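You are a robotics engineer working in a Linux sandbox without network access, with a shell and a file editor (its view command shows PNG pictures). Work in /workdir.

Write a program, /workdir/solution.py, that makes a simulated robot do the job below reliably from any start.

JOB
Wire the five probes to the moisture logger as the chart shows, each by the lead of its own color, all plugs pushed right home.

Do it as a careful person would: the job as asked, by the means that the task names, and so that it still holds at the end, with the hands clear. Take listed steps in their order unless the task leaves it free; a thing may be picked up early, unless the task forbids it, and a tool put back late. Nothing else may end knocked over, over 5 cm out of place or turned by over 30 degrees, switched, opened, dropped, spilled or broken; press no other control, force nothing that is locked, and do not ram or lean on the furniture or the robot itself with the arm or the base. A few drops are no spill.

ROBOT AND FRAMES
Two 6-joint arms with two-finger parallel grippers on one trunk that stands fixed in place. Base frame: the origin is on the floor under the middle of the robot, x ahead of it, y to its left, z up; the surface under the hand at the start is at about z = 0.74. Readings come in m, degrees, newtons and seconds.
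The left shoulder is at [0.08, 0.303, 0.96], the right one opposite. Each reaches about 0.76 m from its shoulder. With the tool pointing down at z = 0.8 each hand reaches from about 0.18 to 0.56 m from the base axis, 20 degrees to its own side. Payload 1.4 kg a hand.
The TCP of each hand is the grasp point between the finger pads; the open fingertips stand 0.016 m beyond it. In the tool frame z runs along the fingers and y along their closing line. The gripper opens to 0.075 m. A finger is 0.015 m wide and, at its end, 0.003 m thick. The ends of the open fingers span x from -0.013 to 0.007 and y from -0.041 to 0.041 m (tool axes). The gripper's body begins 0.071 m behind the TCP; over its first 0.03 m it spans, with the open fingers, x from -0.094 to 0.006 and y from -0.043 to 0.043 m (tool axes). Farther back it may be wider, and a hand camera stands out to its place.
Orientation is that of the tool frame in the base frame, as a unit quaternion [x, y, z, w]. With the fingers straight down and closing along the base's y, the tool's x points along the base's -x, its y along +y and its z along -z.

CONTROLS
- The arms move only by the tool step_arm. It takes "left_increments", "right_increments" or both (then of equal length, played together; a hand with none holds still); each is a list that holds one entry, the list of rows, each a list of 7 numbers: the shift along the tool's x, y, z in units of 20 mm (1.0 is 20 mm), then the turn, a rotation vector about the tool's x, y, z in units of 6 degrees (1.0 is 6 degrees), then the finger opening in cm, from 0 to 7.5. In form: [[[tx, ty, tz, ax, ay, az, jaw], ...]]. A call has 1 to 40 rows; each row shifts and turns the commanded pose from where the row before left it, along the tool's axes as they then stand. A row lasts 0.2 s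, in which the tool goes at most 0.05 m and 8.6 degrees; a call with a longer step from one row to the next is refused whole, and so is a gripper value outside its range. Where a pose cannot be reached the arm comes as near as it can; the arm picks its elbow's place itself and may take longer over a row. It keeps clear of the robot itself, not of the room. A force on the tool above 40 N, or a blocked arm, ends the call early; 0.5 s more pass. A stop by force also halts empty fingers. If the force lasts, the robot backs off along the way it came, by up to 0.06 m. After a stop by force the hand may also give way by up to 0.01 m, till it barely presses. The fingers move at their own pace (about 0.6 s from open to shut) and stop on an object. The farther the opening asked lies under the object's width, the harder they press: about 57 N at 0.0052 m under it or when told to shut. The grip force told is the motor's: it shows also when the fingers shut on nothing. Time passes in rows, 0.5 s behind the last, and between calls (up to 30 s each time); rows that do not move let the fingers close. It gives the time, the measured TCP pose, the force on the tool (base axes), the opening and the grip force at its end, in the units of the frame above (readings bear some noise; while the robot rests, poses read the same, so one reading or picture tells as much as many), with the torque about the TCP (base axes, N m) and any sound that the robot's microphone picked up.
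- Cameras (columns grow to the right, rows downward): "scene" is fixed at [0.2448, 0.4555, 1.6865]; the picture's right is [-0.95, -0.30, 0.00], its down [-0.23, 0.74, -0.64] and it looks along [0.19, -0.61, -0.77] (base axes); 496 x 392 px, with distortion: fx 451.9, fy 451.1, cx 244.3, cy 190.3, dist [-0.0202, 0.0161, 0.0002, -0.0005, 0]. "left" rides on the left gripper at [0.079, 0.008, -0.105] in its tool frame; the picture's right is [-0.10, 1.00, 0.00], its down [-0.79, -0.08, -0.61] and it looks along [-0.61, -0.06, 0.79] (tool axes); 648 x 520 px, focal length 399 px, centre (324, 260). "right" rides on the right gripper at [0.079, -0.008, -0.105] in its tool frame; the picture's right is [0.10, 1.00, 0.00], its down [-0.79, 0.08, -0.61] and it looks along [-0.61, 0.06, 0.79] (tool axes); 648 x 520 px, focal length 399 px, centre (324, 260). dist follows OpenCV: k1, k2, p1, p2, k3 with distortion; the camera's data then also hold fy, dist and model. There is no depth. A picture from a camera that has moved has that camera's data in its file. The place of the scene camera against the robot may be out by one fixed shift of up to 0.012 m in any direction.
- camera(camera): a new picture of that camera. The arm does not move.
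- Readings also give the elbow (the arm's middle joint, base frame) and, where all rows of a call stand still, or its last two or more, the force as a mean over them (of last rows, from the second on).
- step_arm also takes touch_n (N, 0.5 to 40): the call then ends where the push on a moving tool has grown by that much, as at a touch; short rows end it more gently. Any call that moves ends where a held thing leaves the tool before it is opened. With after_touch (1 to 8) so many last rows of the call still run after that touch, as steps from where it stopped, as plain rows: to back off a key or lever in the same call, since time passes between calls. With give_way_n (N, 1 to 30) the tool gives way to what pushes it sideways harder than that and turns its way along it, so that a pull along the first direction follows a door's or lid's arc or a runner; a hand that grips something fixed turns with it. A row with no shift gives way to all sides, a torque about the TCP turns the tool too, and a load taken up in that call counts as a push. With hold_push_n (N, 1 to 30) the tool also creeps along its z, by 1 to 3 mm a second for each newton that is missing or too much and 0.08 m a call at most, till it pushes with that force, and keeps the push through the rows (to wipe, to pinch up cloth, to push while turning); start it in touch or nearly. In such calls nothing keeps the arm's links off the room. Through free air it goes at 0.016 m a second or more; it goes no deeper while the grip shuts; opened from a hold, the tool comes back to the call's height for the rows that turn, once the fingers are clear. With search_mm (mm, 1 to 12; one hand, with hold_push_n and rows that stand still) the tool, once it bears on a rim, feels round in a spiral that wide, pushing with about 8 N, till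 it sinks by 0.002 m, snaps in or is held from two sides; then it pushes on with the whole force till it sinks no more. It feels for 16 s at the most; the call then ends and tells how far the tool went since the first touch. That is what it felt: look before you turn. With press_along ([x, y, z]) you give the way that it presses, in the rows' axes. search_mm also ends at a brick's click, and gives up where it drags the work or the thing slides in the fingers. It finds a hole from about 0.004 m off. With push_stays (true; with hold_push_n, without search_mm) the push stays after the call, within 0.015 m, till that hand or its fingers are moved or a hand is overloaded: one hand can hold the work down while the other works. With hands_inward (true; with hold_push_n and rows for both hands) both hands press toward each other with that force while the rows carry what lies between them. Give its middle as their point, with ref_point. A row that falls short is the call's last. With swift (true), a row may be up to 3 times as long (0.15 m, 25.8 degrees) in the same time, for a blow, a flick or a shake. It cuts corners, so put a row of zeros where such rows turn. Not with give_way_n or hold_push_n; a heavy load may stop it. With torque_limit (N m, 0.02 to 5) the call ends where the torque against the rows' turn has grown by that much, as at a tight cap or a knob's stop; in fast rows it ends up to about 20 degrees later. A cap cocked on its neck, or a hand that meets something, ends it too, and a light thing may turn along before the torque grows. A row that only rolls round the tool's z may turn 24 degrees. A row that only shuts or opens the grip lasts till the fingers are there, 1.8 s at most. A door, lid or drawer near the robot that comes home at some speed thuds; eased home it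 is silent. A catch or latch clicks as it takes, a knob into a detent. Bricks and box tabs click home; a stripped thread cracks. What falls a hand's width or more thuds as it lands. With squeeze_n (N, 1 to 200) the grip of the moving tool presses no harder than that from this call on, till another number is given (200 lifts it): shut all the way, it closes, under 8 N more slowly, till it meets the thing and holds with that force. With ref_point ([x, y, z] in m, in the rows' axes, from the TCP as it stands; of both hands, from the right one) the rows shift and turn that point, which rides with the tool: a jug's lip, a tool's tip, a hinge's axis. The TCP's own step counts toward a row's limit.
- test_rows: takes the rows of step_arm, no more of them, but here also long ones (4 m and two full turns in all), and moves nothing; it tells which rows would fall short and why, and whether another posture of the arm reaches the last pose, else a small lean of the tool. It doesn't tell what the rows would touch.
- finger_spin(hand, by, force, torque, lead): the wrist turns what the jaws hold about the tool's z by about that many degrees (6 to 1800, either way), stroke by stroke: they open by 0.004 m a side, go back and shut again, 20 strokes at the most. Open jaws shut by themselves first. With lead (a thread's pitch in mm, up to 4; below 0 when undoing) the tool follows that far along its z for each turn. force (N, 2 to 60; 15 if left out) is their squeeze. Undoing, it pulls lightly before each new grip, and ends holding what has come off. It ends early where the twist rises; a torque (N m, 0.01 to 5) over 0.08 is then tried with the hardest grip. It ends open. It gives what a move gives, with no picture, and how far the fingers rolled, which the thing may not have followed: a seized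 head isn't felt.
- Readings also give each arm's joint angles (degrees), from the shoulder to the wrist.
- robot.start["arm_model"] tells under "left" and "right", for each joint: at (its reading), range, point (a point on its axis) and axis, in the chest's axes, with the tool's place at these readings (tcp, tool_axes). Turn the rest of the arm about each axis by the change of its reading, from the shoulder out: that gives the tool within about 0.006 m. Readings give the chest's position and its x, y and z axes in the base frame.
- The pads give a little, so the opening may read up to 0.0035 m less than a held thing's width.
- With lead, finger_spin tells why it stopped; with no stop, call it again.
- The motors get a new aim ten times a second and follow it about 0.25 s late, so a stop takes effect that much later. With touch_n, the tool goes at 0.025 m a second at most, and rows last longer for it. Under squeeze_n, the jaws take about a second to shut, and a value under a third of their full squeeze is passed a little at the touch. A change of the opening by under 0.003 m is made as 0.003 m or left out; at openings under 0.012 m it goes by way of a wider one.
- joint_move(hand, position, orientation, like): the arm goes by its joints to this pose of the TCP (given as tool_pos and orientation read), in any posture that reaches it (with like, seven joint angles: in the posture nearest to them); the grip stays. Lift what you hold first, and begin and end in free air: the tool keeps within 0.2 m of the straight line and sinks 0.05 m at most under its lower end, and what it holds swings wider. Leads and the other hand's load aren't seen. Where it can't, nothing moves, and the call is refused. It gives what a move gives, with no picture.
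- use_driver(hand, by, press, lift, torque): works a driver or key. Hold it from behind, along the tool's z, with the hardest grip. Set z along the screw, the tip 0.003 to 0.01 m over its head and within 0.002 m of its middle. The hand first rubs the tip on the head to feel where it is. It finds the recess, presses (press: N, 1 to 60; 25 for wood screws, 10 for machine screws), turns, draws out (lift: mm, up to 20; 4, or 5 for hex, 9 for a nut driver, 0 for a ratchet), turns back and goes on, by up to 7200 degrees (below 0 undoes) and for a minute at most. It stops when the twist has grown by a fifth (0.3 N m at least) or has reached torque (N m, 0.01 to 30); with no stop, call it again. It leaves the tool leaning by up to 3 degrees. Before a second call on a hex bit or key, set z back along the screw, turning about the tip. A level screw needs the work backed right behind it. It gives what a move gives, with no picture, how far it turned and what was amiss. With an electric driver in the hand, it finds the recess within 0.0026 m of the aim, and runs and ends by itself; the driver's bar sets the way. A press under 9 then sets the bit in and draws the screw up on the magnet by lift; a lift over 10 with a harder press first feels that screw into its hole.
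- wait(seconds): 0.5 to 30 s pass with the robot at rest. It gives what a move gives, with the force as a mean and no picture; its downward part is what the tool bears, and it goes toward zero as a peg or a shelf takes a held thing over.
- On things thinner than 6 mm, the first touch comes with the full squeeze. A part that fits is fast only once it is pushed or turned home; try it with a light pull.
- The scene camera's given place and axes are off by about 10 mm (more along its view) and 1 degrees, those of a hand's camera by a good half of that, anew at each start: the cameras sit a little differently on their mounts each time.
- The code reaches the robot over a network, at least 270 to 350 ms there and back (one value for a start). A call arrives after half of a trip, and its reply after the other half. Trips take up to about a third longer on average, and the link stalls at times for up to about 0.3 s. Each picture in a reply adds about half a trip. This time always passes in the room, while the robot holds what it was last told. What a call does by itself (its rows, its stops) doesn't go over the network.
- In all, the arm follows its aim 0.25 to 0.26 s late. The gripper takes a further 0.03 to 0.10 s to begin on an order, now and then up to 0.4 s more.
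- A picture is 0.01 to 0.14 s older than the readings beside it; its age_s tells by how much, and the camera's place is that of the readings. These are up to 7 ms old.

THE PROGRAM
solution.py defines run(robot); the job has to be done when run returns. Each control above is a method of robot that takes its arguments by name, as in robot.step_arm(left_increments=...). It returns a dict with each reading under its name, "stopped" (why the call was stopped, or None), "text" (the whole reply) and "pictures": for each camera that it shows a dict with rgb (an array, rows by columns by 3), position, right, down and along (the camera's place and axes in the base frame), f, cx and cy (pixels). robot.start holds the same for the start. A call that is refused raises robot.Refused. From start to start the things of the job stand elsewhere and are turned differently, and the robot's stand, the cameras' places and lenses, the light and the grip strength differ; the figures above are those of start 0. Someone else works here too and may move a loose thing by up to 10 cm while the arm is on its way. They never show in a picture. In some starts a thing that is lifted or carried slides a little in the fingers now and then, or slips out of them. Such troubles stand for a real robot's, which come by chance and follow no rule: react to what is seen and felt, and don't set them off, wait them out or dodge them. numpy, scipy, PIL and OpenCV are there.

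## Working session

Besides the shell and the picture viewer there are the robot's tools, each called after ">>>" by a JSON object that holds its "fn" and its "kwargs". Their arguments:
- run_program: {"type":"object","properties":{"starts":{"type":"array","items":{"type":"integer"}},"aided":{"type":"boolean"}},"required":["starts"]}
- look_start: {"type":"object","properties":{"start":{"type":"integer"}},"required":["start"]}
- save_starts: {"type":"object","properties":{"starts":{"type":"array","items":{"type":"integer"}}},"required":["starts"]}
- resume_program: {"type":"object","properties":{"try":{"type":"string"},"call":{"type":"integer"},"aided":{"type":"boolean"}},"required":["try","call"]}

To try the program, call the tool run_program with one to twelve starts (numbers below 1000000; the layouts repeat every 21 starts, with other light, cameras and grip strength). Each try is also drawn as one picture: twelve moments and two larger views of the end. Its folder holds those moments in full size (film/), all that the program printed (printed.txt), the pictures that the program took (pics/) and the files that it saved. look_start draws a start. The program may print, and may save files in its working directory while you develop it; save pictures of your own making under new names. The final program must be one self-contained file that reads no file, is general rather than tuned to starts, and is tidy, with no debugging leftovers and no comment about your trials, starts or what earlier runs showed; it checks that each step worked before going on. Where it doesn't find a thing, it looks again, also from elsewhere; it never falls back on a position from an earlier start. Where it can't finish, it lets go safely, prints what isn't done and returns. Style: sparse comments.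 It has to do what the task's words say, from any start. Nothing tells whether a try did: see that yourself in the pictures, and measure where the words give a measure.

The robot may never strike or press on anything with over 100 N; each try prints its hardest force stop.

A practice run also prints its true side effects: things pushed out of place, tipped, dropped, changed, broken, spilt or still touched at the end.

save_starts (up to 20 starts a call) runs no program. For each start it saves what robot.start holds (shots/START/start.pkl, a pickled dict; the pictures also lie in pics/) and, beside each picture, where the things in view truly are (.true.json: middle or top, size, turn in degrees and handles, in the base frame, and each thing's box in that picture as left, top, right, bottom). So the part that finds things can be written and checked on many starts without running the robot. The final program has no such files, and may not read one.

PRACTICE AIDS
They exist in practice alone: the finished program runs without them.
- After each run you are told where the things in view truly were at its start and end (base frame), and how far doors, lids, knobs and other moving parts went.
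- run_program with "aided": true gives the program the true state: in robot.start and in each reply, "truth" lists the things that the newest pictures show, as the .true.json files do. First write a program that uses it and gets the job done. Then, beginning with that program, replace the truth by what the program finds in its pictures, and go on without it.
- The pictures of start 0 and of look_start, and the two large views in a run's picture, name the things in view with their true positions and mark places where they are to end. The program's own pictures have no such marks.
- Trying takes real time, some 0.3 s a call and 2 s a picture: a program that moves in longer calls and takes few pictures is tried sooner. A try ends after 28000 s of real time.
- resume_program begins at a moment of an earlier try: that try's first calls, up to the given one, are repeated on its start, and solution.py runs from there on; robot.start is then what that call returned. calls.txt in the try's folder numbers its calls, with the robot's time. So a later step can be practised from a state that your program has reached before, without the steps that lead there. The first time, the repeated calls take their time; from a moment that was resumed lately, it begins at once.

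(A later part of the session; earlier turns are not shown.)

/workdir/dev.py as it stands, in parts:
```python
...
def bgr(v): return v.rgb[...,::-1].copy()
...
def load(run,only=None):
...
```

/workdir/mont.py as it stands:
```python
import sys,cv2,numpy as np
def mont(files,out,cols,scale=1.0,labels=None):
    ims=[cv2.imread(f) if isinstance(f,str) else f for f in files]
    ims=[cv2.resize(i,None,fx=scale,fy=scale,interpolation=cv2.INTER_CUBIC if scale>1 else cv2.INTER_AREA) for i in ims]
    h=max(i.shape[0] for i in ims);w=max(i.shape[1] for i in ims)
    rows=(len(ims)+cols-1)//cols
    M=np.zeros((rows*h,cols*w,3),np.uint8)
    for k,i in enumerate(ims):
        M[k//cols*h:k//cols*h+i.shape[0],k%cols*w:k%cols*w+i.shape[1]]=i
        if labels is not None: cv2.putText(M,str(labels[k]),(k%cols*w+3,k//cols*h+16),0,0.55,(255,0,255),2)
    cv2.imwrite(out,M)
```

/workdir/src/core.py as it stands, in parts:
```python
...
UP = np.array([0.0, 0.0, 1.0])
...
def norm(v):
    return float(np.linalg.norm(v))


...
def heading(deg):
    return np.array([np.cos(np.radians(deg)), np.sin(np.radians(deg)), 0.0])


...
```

```bash
cd /workdir && grep -v '^#' runs/014_start0/log.txt | cut -c1-200 | tail -n +7 | head -150
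```

```text
CHECKPOINT 48
located yellow [(array([318. ,  38.2, 746.5]), array([-6.3, 99.8,  0. ])), (array([363.2,  40.5, 746.5]), array([-6.1, 99.8,  0. ]))] 89 [[0.328, 0.04, 0.746], [0.376, 0.043, 0.746]]
  option left [318.   38.2 746.5] seat 7.4 40 grasp 0.2 75 total inf
  option right [318.   38.2 746.5] seat 0.0 22 grasp 2.4 76 total 4.3
  option right [363.2  40.5 746.5] seat 0.0 22 grasp 3.4 80 total 5.3
grasp right [318.   38.2 746.5] cost 2.4 [-25.   0.  15.] 0.03691665566436979
  seen [(array([314.4,  36.9, 746.5]), array([-5.2, 99.9,  0. ]))]
  seen [(array([314. ,  38.2, 746.5]), array([-6.5, 99.8,  0. ]))]
  off [-2.9 -0.5 -0.7]
held yellow alpha 79.3 [5.  0.2 0.1] 0.9 score 2.0 22 true [0.327, 0.032, 0.801] tilt 90 yaw -142.0
wall [ 368.2 -148.7  768.3] [   1.2 -100.     0. ] 1.8
  logger 0.16 [-37.4  89.2] 0 share 0.08
held yellow alpha 93.9 [-3.  -4.6  0.4] -0.6 score 2.0 18 true [0.383, -0.093, 0.855] tilt 6 yaw 102.0
held yellow alpha 13.3 [ 2.9 -0.9  0.5] -1.1 score 2.0 23 true [0.383, -0.093, 0.855] tilt 6 yaw 102.0
seat 0.0 [ 373.7 -268.6  785.3]
  logger 0.84 [1.7 0.2] 0 share 0.94
held yellow alpha 41.6 [  3.3 -10.3   0.2] -0.2 score 2.0 17 true [0.388, -0.265, 0.832] tilt 8 yaw 18.0
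  hole [ 0.4 -1.4  0. ]
  hole [ 0.2  0.  -0. ]
  offset [2.5 0.2 0. ] score 0.85 shift [-0.3 -0. ] tip [-0.7 -0.3  3.6] true [0.389, -0.265, 0.811] tilt 8 yaw 18.0
  offset [2.  0.1 0. ] score 0.83 shift [-0.1  0.1] tip [-0.3 -0.2  2.7] true [0.389, -0.265, 0.81] tilt 8 yaw 18.0
  offset [-1.5 -0.9  0. ] score 0.81 shift [-2.2 -0.1] tip [-3.8 -0.9  0.1] true [0.387, -0.266, 0.808] tilt 8 yaw 18.0
  push 7 sunk 4.3
  push 10 sunk 6.3
  push 13 sunk 6.7
  push 16 sunk 7.2
  push 19 sunk 8.0
  push 22 sunk 9.8
  push 25 sunk 11.5
  push 28 sunk 12.9
  push 31 sunk 13.4
  push 34 sunk 13.9
  offset [-5.8 -1.8  0. ] score 0.82 shift [-1.2 -0.4] tip [-4.3 -1.7 -3.4] true [0.386, -0.266, 0.805] tilt 6 yaw 18.0
  push 7 sunk 6.4
  push 10 sunk 6.6
  push 13 sunk 7.0
  push 16 sunk 7.4
  push 19 sunk 8.1
  push 22 sunk 9.7
  push 25 sunk 12.5
  push 28 sunk 13.4
  push 31 sunk 13.8
  push 34 sunk 14.2
  offset [-6.1 -1.8  0. ] score 0.81 shift [-1.4 -0.4] tip [-4.7 -1.7 -3.5] true [0.386, -0.266, 0.805] tilt 6 yaw 19.0
  push 7 sunk 6.4
  push 10 sunk 6.7
  push 13 sunk 7.1
  push 16 sunk 7.7
  push 19 sunk 8.2
  push 22 sunk 9.5
  push 25 sunk 12.9
  push 28 sunk 13.6
  push 31 sunk 13.9
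  push 34 sunk 14.4
  offset [-6.4 -2.   0. ] score 0.81 shift [-1.3 -0.5] tip [-4.6 -1.9 -4. ] true [0.386, -0.266, 0.804] tilt 6 yaw 19.0
  push 7 sunk 6.8
  push 10 sunk 7.3
  push 13 sunk 7.6
  push 16 sunk 7.8
  push 19 sunk 8.4
  push 22 sunk 9.9
  push 25 sunk 13.0
  push 28 sunk 13.9
  push 31 sunk 14.3
  push 34 sunk 25.1
  home 26.3
  offset [-12.6  -5.    0. ] score 0.08 shift [-7.4  0.8] tip [ -8.9  -1.7 -14.8] true [0.384, -0.266, 0.797] tilt 1 yaw 20.0
SEATED yellow port
CHECKPOINT 135
located yellow [(array([373.3, -13.9, 746.5]), array([ -2.8, 100. ,   0. ]))] 9 [[0.384, -0.265, 0.797], [0.386, -0.01, 0.747]]
  option right [373.3 -13.9 746.5] seat 0.0 22 grasp 2.7 68 total 4.0
grasp right [373.3 -13.9 746.5] cost 2.7 [-12.   0.  22.] 0.03391076367144863
  seen [(array([376.9, -13. , 746.5]), array([-3.7, 99.9,  0. ]))]
  seen [(array([372.2, -13.2, 746.5]), array([ -1.5, 100. ,   0. ]))]
  off [-1.4  2.7 -1. ]
held yellow alpha 63.0 [1.5 0.  0.1] 2.3 score 2.0 18 true [0.389, -0.029, 0.8] tilt 88 yaw -159.0
wall [ 368.2 -148.7  768.3] [   1.2 -100.     0. ] 1.1
  logger 0.13 [-77.  28.] 3 share 0.09
held yellow alpha 106.6 [-2.7 -0.2  0.4] -1.9 score 1.93 21 true [0.381, -0.097, 0.855] tilt 6 yaw 83.0
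held yellow alpha 5.7 [ 3.7 -3.3  0.6] -2.5 score 2.0 22 true [0.381, -0.097, 0.855] tilt 6 yaw 83.0
seat 0.0 [ 486.7 -425.   810. ]
  logger 0.1 [32.9 86.9] 0 share 0.0
held yellow alpha 6.0 [ 5.9 -5.3 -0.2] 0.7 score 2.0 25 true [0.498, -0.421, 0.861] tilt 4 yaw -24.0
  hole [-0.4 -2.6 -0. ]
  hole [ 1.   0.3 -0. ]
  offset [-0.9 -0.3  0. ] score 0.72 shift [0.2 0.6] tip [-1.7  0.5  1.5] true [0.497, -0.423, 0.835] tilt 5 yaw -24.0
  offset [-0.4 -0.5  0. ] score 0.73 shift [0.3 0.4] tip [-1.   0.1  1.4] true [0.497, -0.423, 0.835] tilt 4 yaw -24.0
  push 7 sunk 5.3
  push 10 sunk 9.3
  push 13 sunk 10.3
  push 16 sunk 10.9
  push 19 sunk 11.7
  push 22 sunk 13.5
  push 25 sunk 14.8
  push 28 sunk 19.1
  push 31 sunk 7.7
  push 34 sunk 7.8
  offset [-6.5 -0.1  0. ] score 0.69 shift [-0.9  0.7] tip [-2.6 -0.3 -7.4] true [0.497, -0.424, 0.828] tilt 4 yaw -23.0
  push 7 sunk 10.0
  push 10 sunk 10.7
  push 13 sunk 11.3
  push 16 sunk 11.8
  push 19 sunk 12.6
  push 22 sunk 14.4
  push 25 sunk 15.6
  push 28 sunk 20.0
  push 31 sunk 8.6
  push 34 sunk 26.6
  home 14.3
  offset [-11.7   1.5   0. ] score 0.67 shift [-0.2  0.9] tip [ -3.9   0.8 -12.6] true [0.496, -0.423, 0.822] tilt 2 yaw -24.0
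SEATED yellow probe
CHECKPOINT 200
located blue [(array([ 337.9, -446.9,  746.5]), array([-15.9,  98.7,   0. ])), (array([ 385.7, -439.3,  746.5]), array([-15.1,  98.9,   0. ]))] 111 [[0.35, -0.442, 0.746], [0.397, -0.433, 0.746]]
  option right [ 337.9 -446.9  746.5] seat 0.0 22 grasp 0.2 75 total 0.9
  option right [ 385.7 -439.3  746.5] seat 0.0 22 grasp 0.3 82 total 0.8
grasp right [ 385.7 -439.3  746.5] cost 0.3 [-0.  0.  8.] 0.031
  seen [(array([ 385.7, -438.1,  746.5]), array([-14.2,  99. ,   0. ]))]
  seen [(array([ 385.2, -437.7,  746.5]), array([-15.1,  98.9,   0. ]))]
  off [-0.1 -0.7  1. ]
held blue alpha 64.9 [ 0.7 -0.  -0.2] 0.9 score 2.0 19 true [0.398, -0.44, 0.804] tilt 90 yaw 8.0
wall [ 371.1 -388.7  768.3] [ -1.2 100.   -0. ] 0.6
  logger 0.2 [-1.8  2.5] 0 share 0.07
held blue alpha 104.2 [-3.4  0.1  0.4] 0.1 score 1.93 17 true [0.383, -0.433, 0.861] tilt 6 yaw -81.0
held blue alpha 4.8 [-0.1 -1.2  0.1] 1.8 score 2.0 19 true [0.383, -0.433, 0.861] tilt 6 yaw -81.0
seat 0.0 [ 372.6 -177.8  785.3]
  logger 0.7 [-1.3 -0.9] 0 share 0.54
held blue alpha 17.2 [ 5.  -7.5  0.2] 0.8 score 2.0 25 true [0.383, -0.177, 0.834] tilt 5 yaw 29.0
  hole [-0.9  1.7  0. ]
  hole None
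  offset [1.9 0.8 0. ] score 0.81 shift [ 0.6 -0.9] tip [ 0.4 -0.9  3.5] true [0.383, -0.175, 0.814] tilt 5 yaw 29.0
  offset [-0.8  0.2  0. ] score 0.78 shift [ 0.4 -0.9] tip [ 1.5  0.1 -3.1] true [0.384, -0.174, 0.808] tilt 5 yaw 29.0
  offset [-1.1  0.1  0. ] score 0.76 shift [ 1.4 -3.1] tip [ 2.6 -2.2 -3.7] true [0.384, -0.174, 0.807] tilt 5 yaw 29.0
  offset [-1.3  0.   0. ] score 0.77 shift [ 1.6 -3.3] tip [ 2.9 -2.4 -4.1] true [0.384, -0.174, 0.807] tilt 5 yaw 29.0
  offset [-1.3 -0.   0. ] score 0.76 shift [ 2.  -3.1] tip [ 3.2 -2.3 -3.9] true [0.384, -0.174, 0.807] tilt 5 yaw 29.0
  offset [-1.3 -0.   0. ] score 0.76 shift [ 2.3 -3.1] tip [ 3.4 -2.3 -3.8] true [0.384, -0.174, 0.807] tilt 5 yaw 29.0
  offset [-1.2 -0.   0. ] score 0.77 shift [ 2.5 -3.1] tip [ 3.7 -2.2 -3.9] true [0.384, -0.174, 0.807] tilt 5 yaw 29.0
  offset [-1.2 -0.   0. ] score 0.78 shift [ 2.7 -3.1] tip [ 3.9 -2.3 -3.8] true [0.384, -0.174, 0.807] tilt 5 yaw 29.0
  offset [-1.2 -0.   0. ] score 0.78 shift [ 2.9 -3. ] tip [ 4.  -2.2 -3.7] true [0.384, -0.174, 0.807] tilt 5 yaw 29.0
  offset [-1.2 -0.   0. ] score 0.78 shift [ 3.2 -3. ] tip [ 4.2 -2.2 -3.5] true [0.384, -0.174, 0.807] tilt 5 yaw 29.0
  offset [-1.1 -0.   0. ] score 0.78 shift [ 3.3 -3. ] tip [ 4.2 -2.3 -3.2] true [0.384, -0.174, 0.807] tilt 5 yaw 29.0
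  offset [-1.1  0.   0. ] score 0.79 shift [ 3.9 -3. ] tip [ 4.8 -2.3 -3.2] true [0.385, -0.174, 0.807] tilt 5 yaw 29.0
  offset [-0.9  0.1  0. ] score 0.78 shift [ 5.5 -2.7] tip [ 6.8 -1.9 -3.3] true [0.386, -0.174, 0.807] tilt 5 yaw 29.0
  push 7 sunk 2.5
  push 10 sunk 5.2
  push 13 sunk 6.0
  push 16 sunk 6.6
  push 19 sunk 7.1
  push 22 sunk 8.4
  push 25 sunk 10.5
  push 28 sunk 12.5
```

View /workdir/runs/014_start2/film.png

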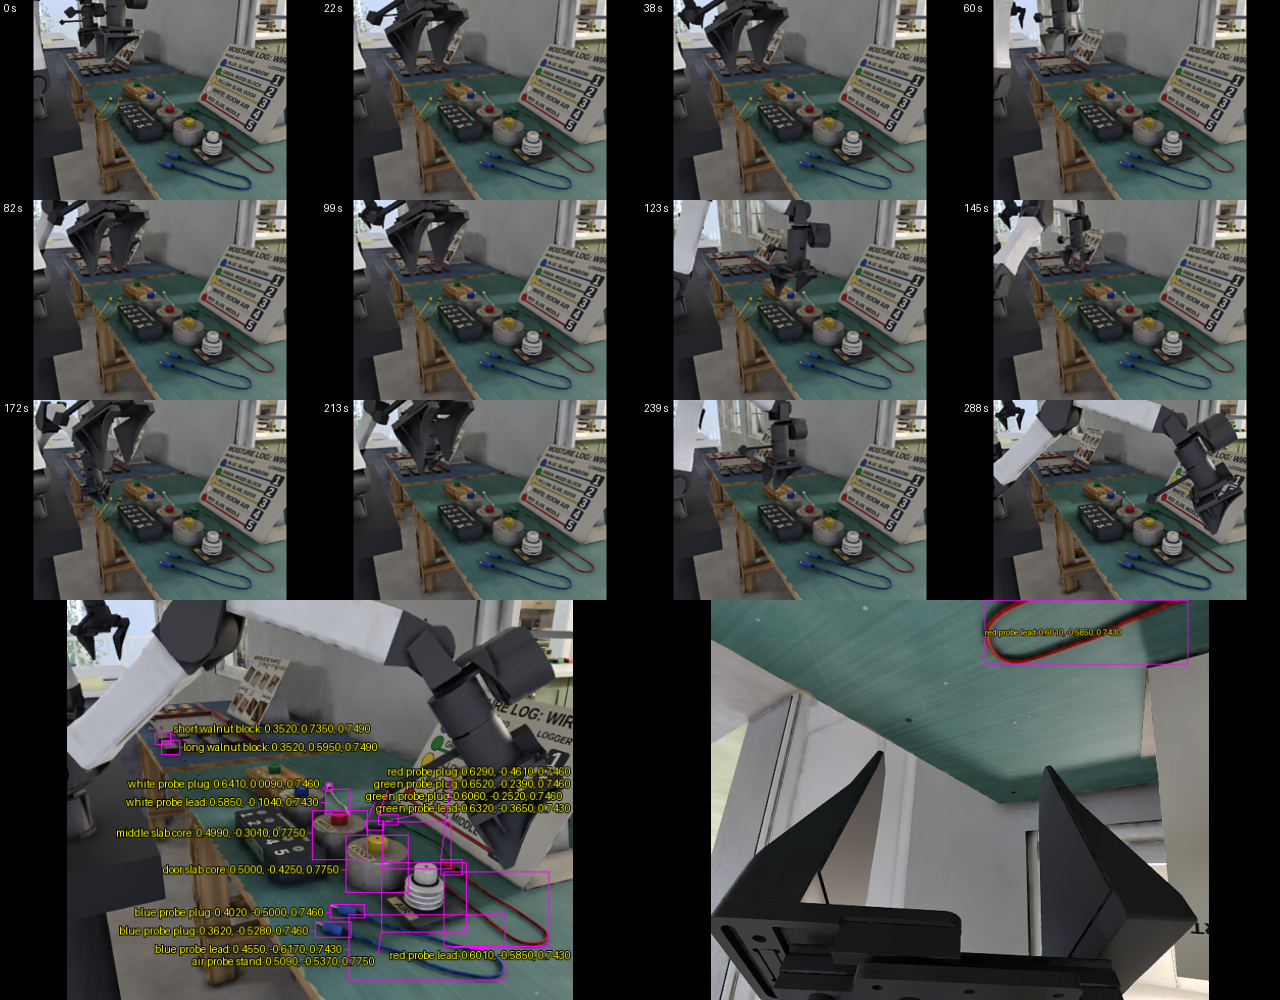

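```bash
cd /workdir && sed -n '/CHECKPOINT/,$p' runs/014_start2/log.txt | cut -c1-260 | head -32; echo; sed -n '/CHECKPOINT/,$p' runs/014_start15/log.txt | grep -v '^#' | cut -c1-200 | head -70
```

```text
CHECKPOINT 49
#51 right t 145.5 p [375.1 -12.5 914.3] lag [-1.3  1.4 -2.6] F [-8.6 -8.1 -3.1] open 74.5 0.1 
#52 pic right p [374.  -13.2 914.3]
#53 right t 151.2 p [ 261.2 -186.1  911.1] lag [-0.5 -2.5  0.2] F [3.9 4.1 1.1] open 74.5 0.0 
#54 pic right p [ 260.4 -186.6  910.9]
#55 right t 154.6 p [278.7 -89.4 909.1] lag [-0.3  3.3  0.2] F [-4.4 -5.3 -1.7] open 74.5 0.0 
#56 pic right p [277.8 -90.4 909. ]
located yellow [(array([402.8,   5.9, 746.5]), array([51.7, 85.6,  0. ])), (array([360.1,  32.9, 746.5]), array([35.6, 93.4,  0. ]))] 104 [[0.367, 0.041, 0.746], [0.409, 0.017, 0.746]]
  carry option left 1.9 6.5 0.23
  carry option right 1.9 6.5 0.23
#57 right t 162.8 p [ 209.7 -561.2 1051.3] lag [-3.5  0.7  9.3] F [ 0.6  0.8 -4.1] open 74.5 0.1 
grasp left [ 301.9 -153.2  742. ] cost 1.9 [-0. -8.  0.] 0.022
#58 left t 172.2 p [ 292.6 -145.4  814.5] lag [ 3.1  2.  -9.9] F [-0.1 -1.   2.1] open 22.0 0.1 
#59 pic left p [ 293.8 -146.4  814.9]
  seen [(array([ 309.8, -153.6,  742. ]), array([50. , 86.6,  0. ]))]
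#60 left t 174.4 p [ 306.3 -149.1  780.1] lag [ 5.  -4.6 -3.4] F [-5.7 10.5  0.6] open 22.0 0.1 
#61 pic left p [ 307.8 -149.9  780.4]
  seen [(array([ 309.8, -153.9,  742. ]), array([50. , 86.6,  0. ]))]
#62 left t 176.3 p [ 305.2 -151.8  771.8] lag [ 2.5 -4.6 -5.2] F [-4.3 12.2  1.6] open 22.0 0.0 
#63 left t 177.6 p [ 307.2 -157.   771.7] lag [ 0.4  1.4 -6.5] F [-5.5 11.9  0.5] open 22.0 0.1 
#64 left t 178.8 p [ 306.2 -148.1  769. ] lag [2.2 2.5 7.3] F [ 3.  -9.3 -1.1] open 22.0 0.0 
#65 left t 180.7 p [ 308.4 -153.2  758.7] lag [ 4.6 -2.7 -7.7] F [-5.4 10.8  1.9] open 22.0 0.2 
  off [-0.1  0.9 -2. ]
#66 left t 183.3 p [ 310.3 -156.   758.2] lag [ 2.7  0.  -7.3] F [-3.7  7.2  1.9] open 3.2 22.3 
#67 left t 184.6 p [ 310.4 -156.   758.2] lag [ 2.6  0.  -7.3] F [-4.9  9.6  1.5] open 3.2 22.8 
#68 left t 186.7 p [ 300.6 -146.5  810.5] lag [-1.9 -8.1 18.6] F [ 0.2  1.5 -3.4] open 3.2 22.9 
#69 left t 191.7 p [ 302.  -145.8 1155.4] lag [ 0.2 -2.9 -4. ] F [-3.7  8.1 -7.2] open 3.2 22.4 
#70 left t 198.6 p [ 362.9  -69.6 1150.8] lag [-1.6  0.5 10.8] F [ 5.3 -6.3  6.5] open 3.2 23.1 
#71 left t 205.3 p [372.  247.5 758.5] lag [-4.4  2.7 -6.1] F [ 0.3 -0.7  3. ] open 3.2 22.9 
#72 left t 206.6 p [371.8 247.4 757.5] lag [-4.2  2.8 -5.1] F [-0.8 -1.   2.5] open 24.5 0.1 
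#73 left t 208.5 p [376.5 248.  806.1] lag [ 2.7  0.6 10.5] F [-0.1  0.  -2.8] open 24.5 0.0 
CHECKPOINT 73

CHECKPOINT 48
located yellow [(array([302.5, 718.6, 746.5]), array([21.9, 97.6,  0. ])), (array([352.9, 707.3, 746.5]), array([20.1, 98. ,  0. ]))] 104 [[0.328, 0.713, 0.746], [0.374, 0.702, 0.746]]
  carry option left 0.0 6.5 0.25
grasp left [293.5 502.2 742. ] cost 0.0 [180.   0.   0.] 0.022
  seen [(array([293.6, 502. , 742. ]), array([94. , 34.2,  0. ]))]
  seen [(array([292.7, 502.5, 742. ]), array([94. , 34.2,  0. ]))]
  off [1.  0.1 2.4]
CHECKPOINT 71
located yellow [(array([398.5,  24.3, 746.5]), array([11.5, 99.3,  0. ])), (array([425.4,   9.4, 746.5]), array([ 8.5, 99.6,  0. ]))] 122 [[0.414, 0.025, 0.747], [0.44, 0.009, 0.747]]
  option left [398.5  24.3 746.5] seat 0.0 22 grasp 4.0 82 total 5.5
  option left [425.4   9.4 746.5] seat 0.0 22 grasp 3.9 82 total 5.6
grasp left [398.5  24.3 746.5] cost 4.0 [-0.  0.  8.] 0.031
  seen [(array([397.3,  23. , 746.5]), array([ 8.7, 99.6,  0. ]))]
  seen [(array([397.7,  22.4, 746.5]), array([  0.6, 100. ,   0. ]))]
  off [-1.6  1.6 -0.6]
held yellow alpha 88.3 [ 5.2  0.2 -0.3] 2.1 score 1.98 17 true [0.414, 0.019, 0.799] tilt 91 yaw 166.0
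wall [374.8 178.8 768.3] [-5.5 99.8 -0. ] 1.7
  logger 0.21 [ 17.6 -54.4] 0 share 0.07
held yellow alpha 98.2 [ 2.3  0.2 -0.1] 7.8 score 1.89 18 true [0.394, 0.123, 0.854] tilt 2 yaw -97.0
held yellow alpha 13.8 [ 3.6  0.8 -0.1] 1.8 score 1.94 24 true [0.394, 0.123, 0.854] tilt 2 yaw -97.0
seat 0.0 [372.2 298.8 785.3]
  logger 0.79 [-2.9  0.5] 0 share 0.95
held yellow alpha 16.0 [ 4.7 -0.2  0. ] -3.1 score 2.0 16 true [0.388, 0.294, 0.833] tilt 5 yaw -11.0
  hole [ 0.4  2.7 -0. ]
  hole None
  offset [-3.6  1.2  0. ] score 0.68 shift [ 1.7 -2.2] tip [-3.9 -0.6  2.5] true [0.386, 0.297, 0.812] tilt 5 yaw -11.0
  offset [-3.1  1.2  0. ] score 0.69 shift [ 1.6 -2.6] tip [-3.6 -1.   2.5] true [0.387, 0.297, 0.812] tilt 5 yaw -11.0
  offset [ 4.3 -1.5  0. ] score 0.76 shift [ 0.5 -2.7] tip [ 3.9 -4.   1.1] true [0.394, 0.295, 0.812] tilt 4 yaw -11.0
  offset [ 2.9 -1.4  0. ] score 0.72 shift [-2.1  0.5] tip [ 1.2 -0.9 -0.5] true [0.393, 0.295, 0.811] tilt 4 yaw -11.0
  push 7 sunk 3.8
  push 10 sunk 4.5
  push 13 sunk 5.0
  push 16 sunk 5.9
  push 19 sunk 7.3
  push 22 sunk 9.0
  push 25 sunk 11.4
  push 28 sunk 12.2
  push 31 sunk 12.9
  push 34 sunk 13.3
  offset [ 2.7 -1.3  0. ] score 0.7 shift [-1.8 -1.4] tip [ 2.3 -3.  -1.7] true [0.393, 0.295, 0.811] tilt 4 yaw -11.0
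  push 7 sunk 3.9
  push 10 sunk 4.4
  push 13 sunk 5.1
  push 16 sunk 5.6
  push 19 sunk 7.0
  push 22 sunk 8.6
  push 25 sunk 11.5
  push 28 sunk 12.2
  push 31 sunk 12.8
  push 34 sunk 13.1
  offset [ 2.7 -1.3  0. ] score 0.69 shift [-1.6 -0.8] tip [ 2.3 -2.3 -1.5] true [0.393, 0.295, 0.811] tilt 4 yaw -12.0
  push 7 sunk 3.9
  push 10 sunk 4.6
  push 13 sunk 5.1
  push 16 sunk 5.9
  push 19 sunk 7.6
  push 22 sunk 9.5
  push 25 sunk 11.5
  push 28 sunk 12.4
  push 31 sunk 12.8
  push 34 sunk 13.4
  offset [ 2.6 -1.3  0. ] score 0.69 shift [-1.6 -1.4] tip [ 2.3 -2.9 -1.4] true [0.393, 0.295, 0.811] tilt 4 yaw -12.0
  push 7 sunk 3.7
  push 10 sunk 4.5
  push 13 sunk 5.2
  push 16 sunk 6.1
  push 19 sunk 7.7
  push 22 sunk 8.9
  push 25 sunk 11.6
  push 28 sunk 12.4
```

```bash
cd /workdir && sed -n '/CHECKPOINT 135/,/SEATED yellow probe/p' runs/014_start0/log.txt | sed -n '/push 7 /,$p' | cut -c1-330 | grep '^#' | head -32
```

```text
#171 right t 354.7 p [ 479.9 -428.4  843.5] lag [-20.9   2.  -36.8] F [-0.4  1.1 10.5] open 11.6 56.8 
#172 right t 356.2 p [ 480.  -428.4  842.5] lag [-24.7   2.7 -48.6] F [ 0.8 -0.2 15.4] open 11.6 57.0 
#173 right t 357.7 p [ 479.7 -428.6  841.9] lag [-29.8   3.9 -57.4] F [ 3.  -0.3 17.9] open 11.6 56.6 
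#174 right t 359.2 p [ 479.3 -429.1  841.1] lag [-35.3   5.4 -65.4] F [-3.   1.7 20.8] open 11.6 57.0 
#175 right t 360.6 p [ 478.5 -429.1  839.4] lag [-40.3   6.  -72.5] F [-0.5  1.5 23.6] open 11.6 57.2 
#176 right t 362.1 p [ 477.5 -429.1  838.1] lag [-45.5   7.3 -80.5] F [ 1.   0.9 26.7] open 11.6 56.7 
#177 right t 363.6 p [ 476.2 -428.5  833.9] lag [-49.9   7.7 -85.2] F [ 0.3  0.7 28.5] open 11.6 57.1 
#178 right t 365.3 p [ 480.4 -427.8  843.6] lag [ -60.1    8.6 -106.6] F [0.3 0.3 6.2] open 11.6 57.0 ['stops so far: 1', 'stopped in row 3 (right hand): the arm was blocked; the commanded pose is now the measured one']
#180 right t 368.8 p [ 480.2 -427.8  843.7] lag [ -65.1   11.  -104. ] F [0.4 1.  6.3] open 11.6 57.1 ['stops so far: 2', 'stopped in row 5 (right hand): the arm was blocked; the commanded pose is now the measured one']
#182 right t 371.4 p [ 480.2 -427.3  844.1] lag [ -7.9   1.3 -16. ] F [-0.7 -0.2  5.8] open 11.6 56.7 ['stops so far: 2']
#183 pic right p [ 480.  -426.8  844. ]
#184 right t 373.4 p [ 479.8 -427.5  842.8] lag [-15.3   1.9 -30.8] F [-3.4  1.7  8. ] open 11.6 57.3 ['stops so far: 2']
#185 right t 374.8 p [ 480.  -427.7  842.1] lag [-20.3   2.1 -40.1] F [ 3.6 -1.3 14.3] open 11.6 56.8 ['stops so far: 2']
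#186 right t 376.3 p [ 479.4 -428.2  841.5] lag [-23.9   3.4 -48.9] F [ 0.1  0.7 16. ] open 11.6 57.0 ['stops so far: 2']
#187 right t 377.8 p [ 479.5 -428.6  841.1] lag [-30.    4.3 -57.3] F [ 3.6 -0.9 20.1] open 11.6 57.5 ['stops so far: 2']
#188 right t 379.2 p [ 479.4 -428.7  840.3] lag [-35.    5.  -65.3] F [-0.7  0.5 21.4] open 11.6 56.8 ['stops so far: 2']
#189 right t 380.9 p [ 478.2 -427.9  838.4] lag [-39.4   5.4 -72.3] F [-0.5  0.1 25. ] open 11.6 56.9 ['stops so far: 2']
#190 right t 382.4 p [ 477.3 -427.9  837.3] lag [-45.3   7.3 -80.5] F [ 2.4 -0.6 28. ] open 11.6 57.0 ['stops so far: 2']
#191 right t 383.8 p [ 476.3 -427.6  832.9] lag [-50.4   8.1 -84.7] F [ 3.6 -0.7 30.3] open 11.6 57.1 ['stops so far: 2']
#192 right t 385.6 p [ 480.2 -427.3  842.7] lag [ -59.6    9.1 -106.6] F [0.5 0.  6.3] open 11.6 56.6 ['stops so far: 3', 'stopped in row 3 (right hand): the arm was blocked; the commanded pose is now the measured one']
#194 right t 388.5 p [ 474.7 -427.2  826.4] lag [-60.1  11.2 -86.9] F [ 0.6 -0.2 31.4] open 11.6 57.1 ['heard: snap', 'stops so far: 3']
#195 right t 390.0 p [ 478.9 -427.3  837.1] lag [ -69.3   11.8 -121.9] F [1.5 1.  7.3] open 11.6 57.0 ['stops so far: 4', 'stopped in row 3 (right hand): the arm was blocked; the commanded pose is now the measured one']
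#197 right t 392.6 p [ 479.6 -426.1  838.8] lag [-0.1 -0.5 -0.2] F [-0.3 -0.3 -0.4] open 11.6 57.0 ['stops so far: 4']
#198 pic right p [ 479.1 -425.7  838.8]
```

```bash
cd /workdir && ls runs/014_start2/pics | grep png | tail -22 | tr '\n' ' '; ls runs/014_start2/film; python3 -c "
from mont import mont
import glob
f=sorted(glob.glob('runs/014_start2/pics/*.png')); 
k=[i for i,x in enumerate(f) if '/061_' in x][0]
fl=sorted(glob.glob('runs/014_start2/film/*'))
mont([f[k-1],f[k],f[k+1],f[k+2],fl[8],fl[9]],'v/a.png',3,0.9)"; grep -A12 'CHECKPOINT 73' runs/014_start2/log.txt | cut -c1-200
```

```text
057_right.png 059_right.png 062_right.png 065_right.png 067_right.png 070_right.png 072_right.png 075_right.png 080_left.png 082_left.png 099_left.png 101_left.png 103_left.png 106_left.png 109_right.png 112_right.png 116_left.png 119_right.png 122_right.png 124_right.png 126_right.png 128_right.png 00_0s.png
01_22s.png
02_38s.png
03_60s.png
04_82s.png
05_99s.png
06_123s.png
07_145s.png
08_172s.png
09_213s.png
10_239s.png
11_288s.png
CHECKPOINT 73
#74 left t 212.9 p [344.4   0.1 902.4] lag [-4.   1.9 -7.2] F [-3.8  3.9  0.4] open 74.9 0.0 ['heard: thud, thud']
#75 pic left p [345.6   0.2 902.5]
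#76 left t 217.2 p [345.2 163.6 905.1] lag [-1.1  1.9  3.1] F [ 6.  -3.2  1. ] open 74.9 0.1 
#77 pic left p [345.9 163.8 904.9]
#78 left t 221.8 p [358.6  -5.1 903.2] lag [-3.5 -1.9 -8.4] F [-4.5  5.  -0.8] open 74.9 0.1 
#79 pic left p [359.9  -5.  903.3]
#80 left t 226.8 p [352.1 230.2 905.2] lag [-1.6  2.9  2.7] F [ 5.8 -2.2  0.8] open 74.9 0.1 
#81 pic left p [352.7 230.5 905.1]
#82 left t 232.9 p [ 212.1  561.3 1050.4] lag [-2.5 -2.5  9.8] F [ 1.1 -0.9 -3.5] open 74.9 0.1 
#83 right t 238.3 p [ 350.6 -275.7  906.2] lag [-4.   0.6 -6.1] F [ 0.5 -0.7  3. ] open 74.5 0.1 
#84 pic right p [ 350.2 -275.7  906.2]
#85 right t 243.4 p [546.4 -74.8 908.9] lag [-0.9  0.2 -2.6] F [4.  1.5 2.2] open 74.5 0.0 Traceback (most recent call last):
  File "<string>", line 5, in <module>
    k=[i for i,x in enumerate(f) if '/061_' in x][0]
      ~~~~~~~~~~~~~~~~~~~~~~~~~~~~~~~~~~~~~~~~~~~^^^
IndexError: list index out of range
```

View /workdir/v/a.png

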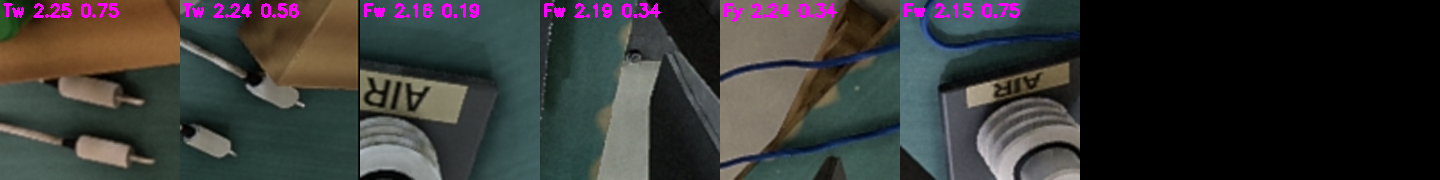

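```bash
cd /workdir && sed -n '1,12p;56,76p' runs/014_start2/calls.txt | cut -c1-120; python3 -c "
from mont import mont
import glob
d='runs/014_start2/'
mont([d+'pics/080_left.png',d+'pics/082_left.png',d+'pics/099_left.png',d+'pics/101_left.png',d+'film/08_172s.png',d+'film/09_213s.png'],'v/a.png',3,0.9)"
```

```text
1 4.7 s step_arm
2 8.6 s step_arm
3 9.0 s camera
4 13.0 s step_arm
5 13.4 s camera
6 17.0 s step_arm
7 17.4 s camera
8 22.0 s step_arm
9 22.4 s camera
10 26.4 s step_arm
11 26.8 s camera
12 30.9 s step_arm
56 154.9 s camera
57 162.8 s step_arm
58 172.2 s step_arm
59 172.5 s camera
60 174.4 s step_arm
61 174.8 s camera
62 176.3 s step_arm
63 177.6 s step_arm
64 178.8 s step_arm
65 180.7 s step_arm
66 183.3 s step_arm
67 184.6 s step_arm
68 186.7 s step_arm
69 191.7 s step_arm
70 198.6 s step_arm
71 205.3 s step_arm
72 206.6 s step_arm
73 208.5 s step_arm
74 212.9 s step_arm
75 213.2 s camera
76 217.2 s step_arm
```

View /workdir/v/a.png

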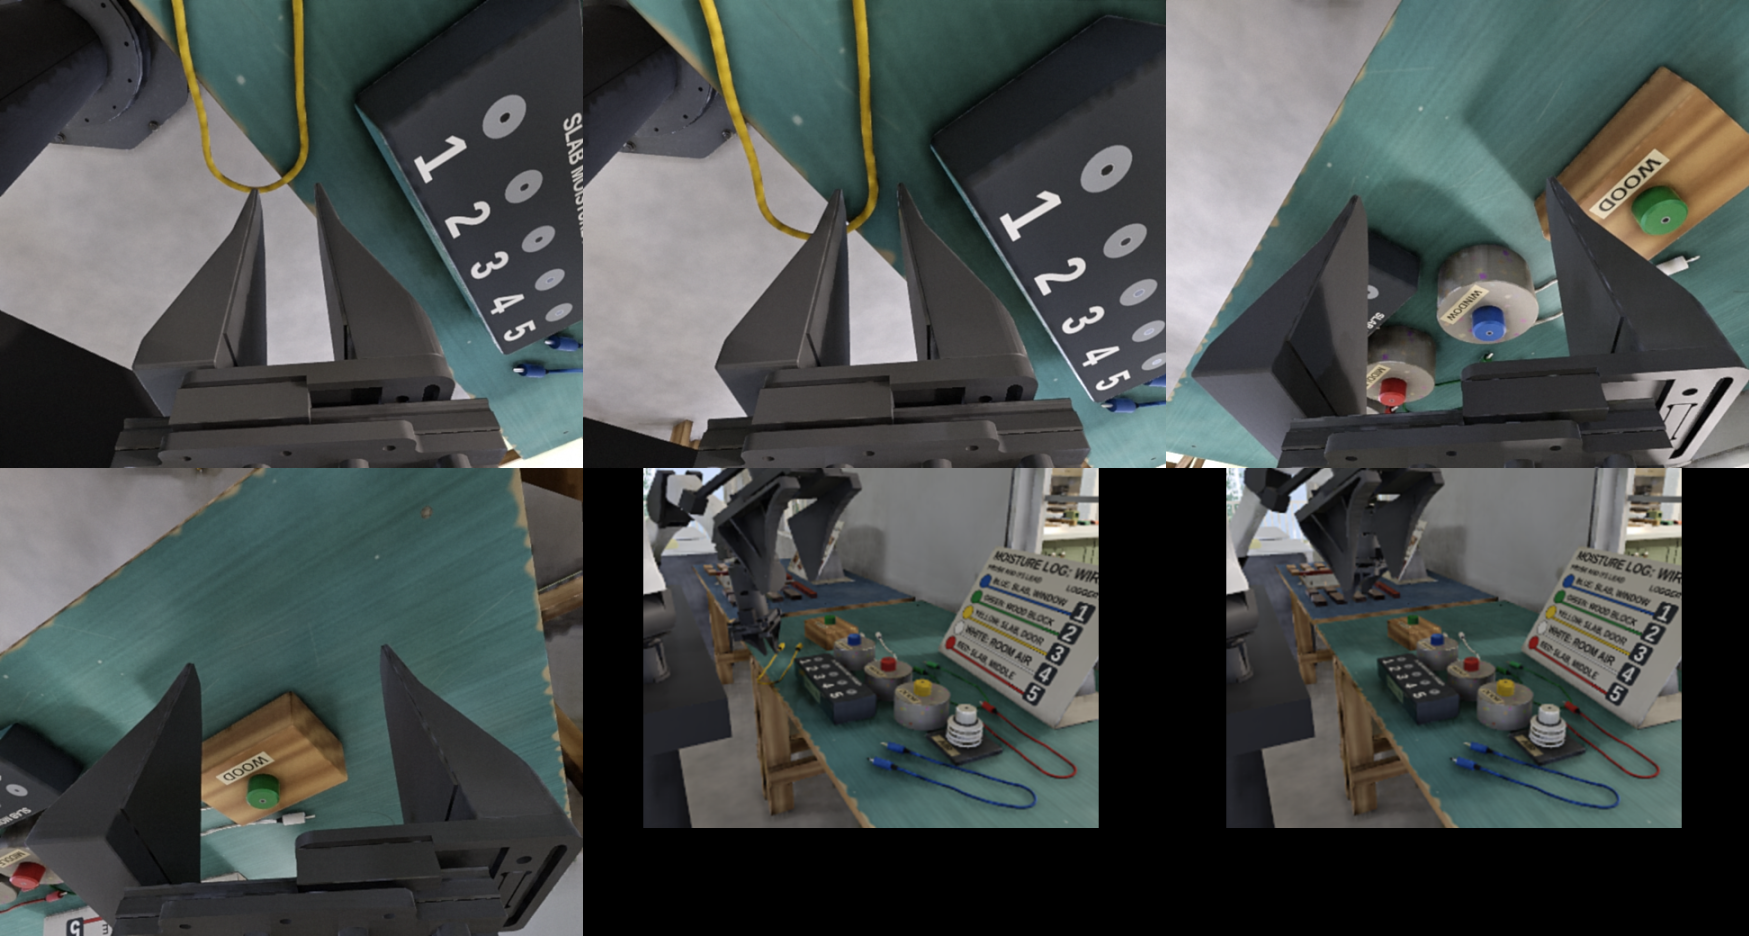

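```bash
cd /workdir && cat > t10.py <<'EOF'
from dev import *
import dev
ims=[];lab=[]
for r in ('014_start0','014_start15'):
    job,V=load(r); last=None
    for v in V:
        if not 0.010<v.opening<0.014: continue
        T=[t for t in v.truth if 'plug' in t['name']]; t=min(T,key=lambda t:norm(np.array(t['centre'])-v.p))
        if v.p[2]<0.84 and t['tilt']<45: continue
        c=t['name'].split()[0]
        ax=-(np.sin(np.radians(t['tilt']))*heading(t['yaw'])+np.cos(np.radians(t['tilt']))*UP); a=v.R.T@ax
        ims.append(bgr(v)[140:330,265:395]); lab.append(f"{v.n} {np.degrees(np.arctan2(a[0],a[2])):.0f} {np.degrees(a[1]):.1f}")
mont(ims[:20],'v/a.png',7,2,lab); print(len(ims))
EOF
python3 t10.py
```

```text
20
```

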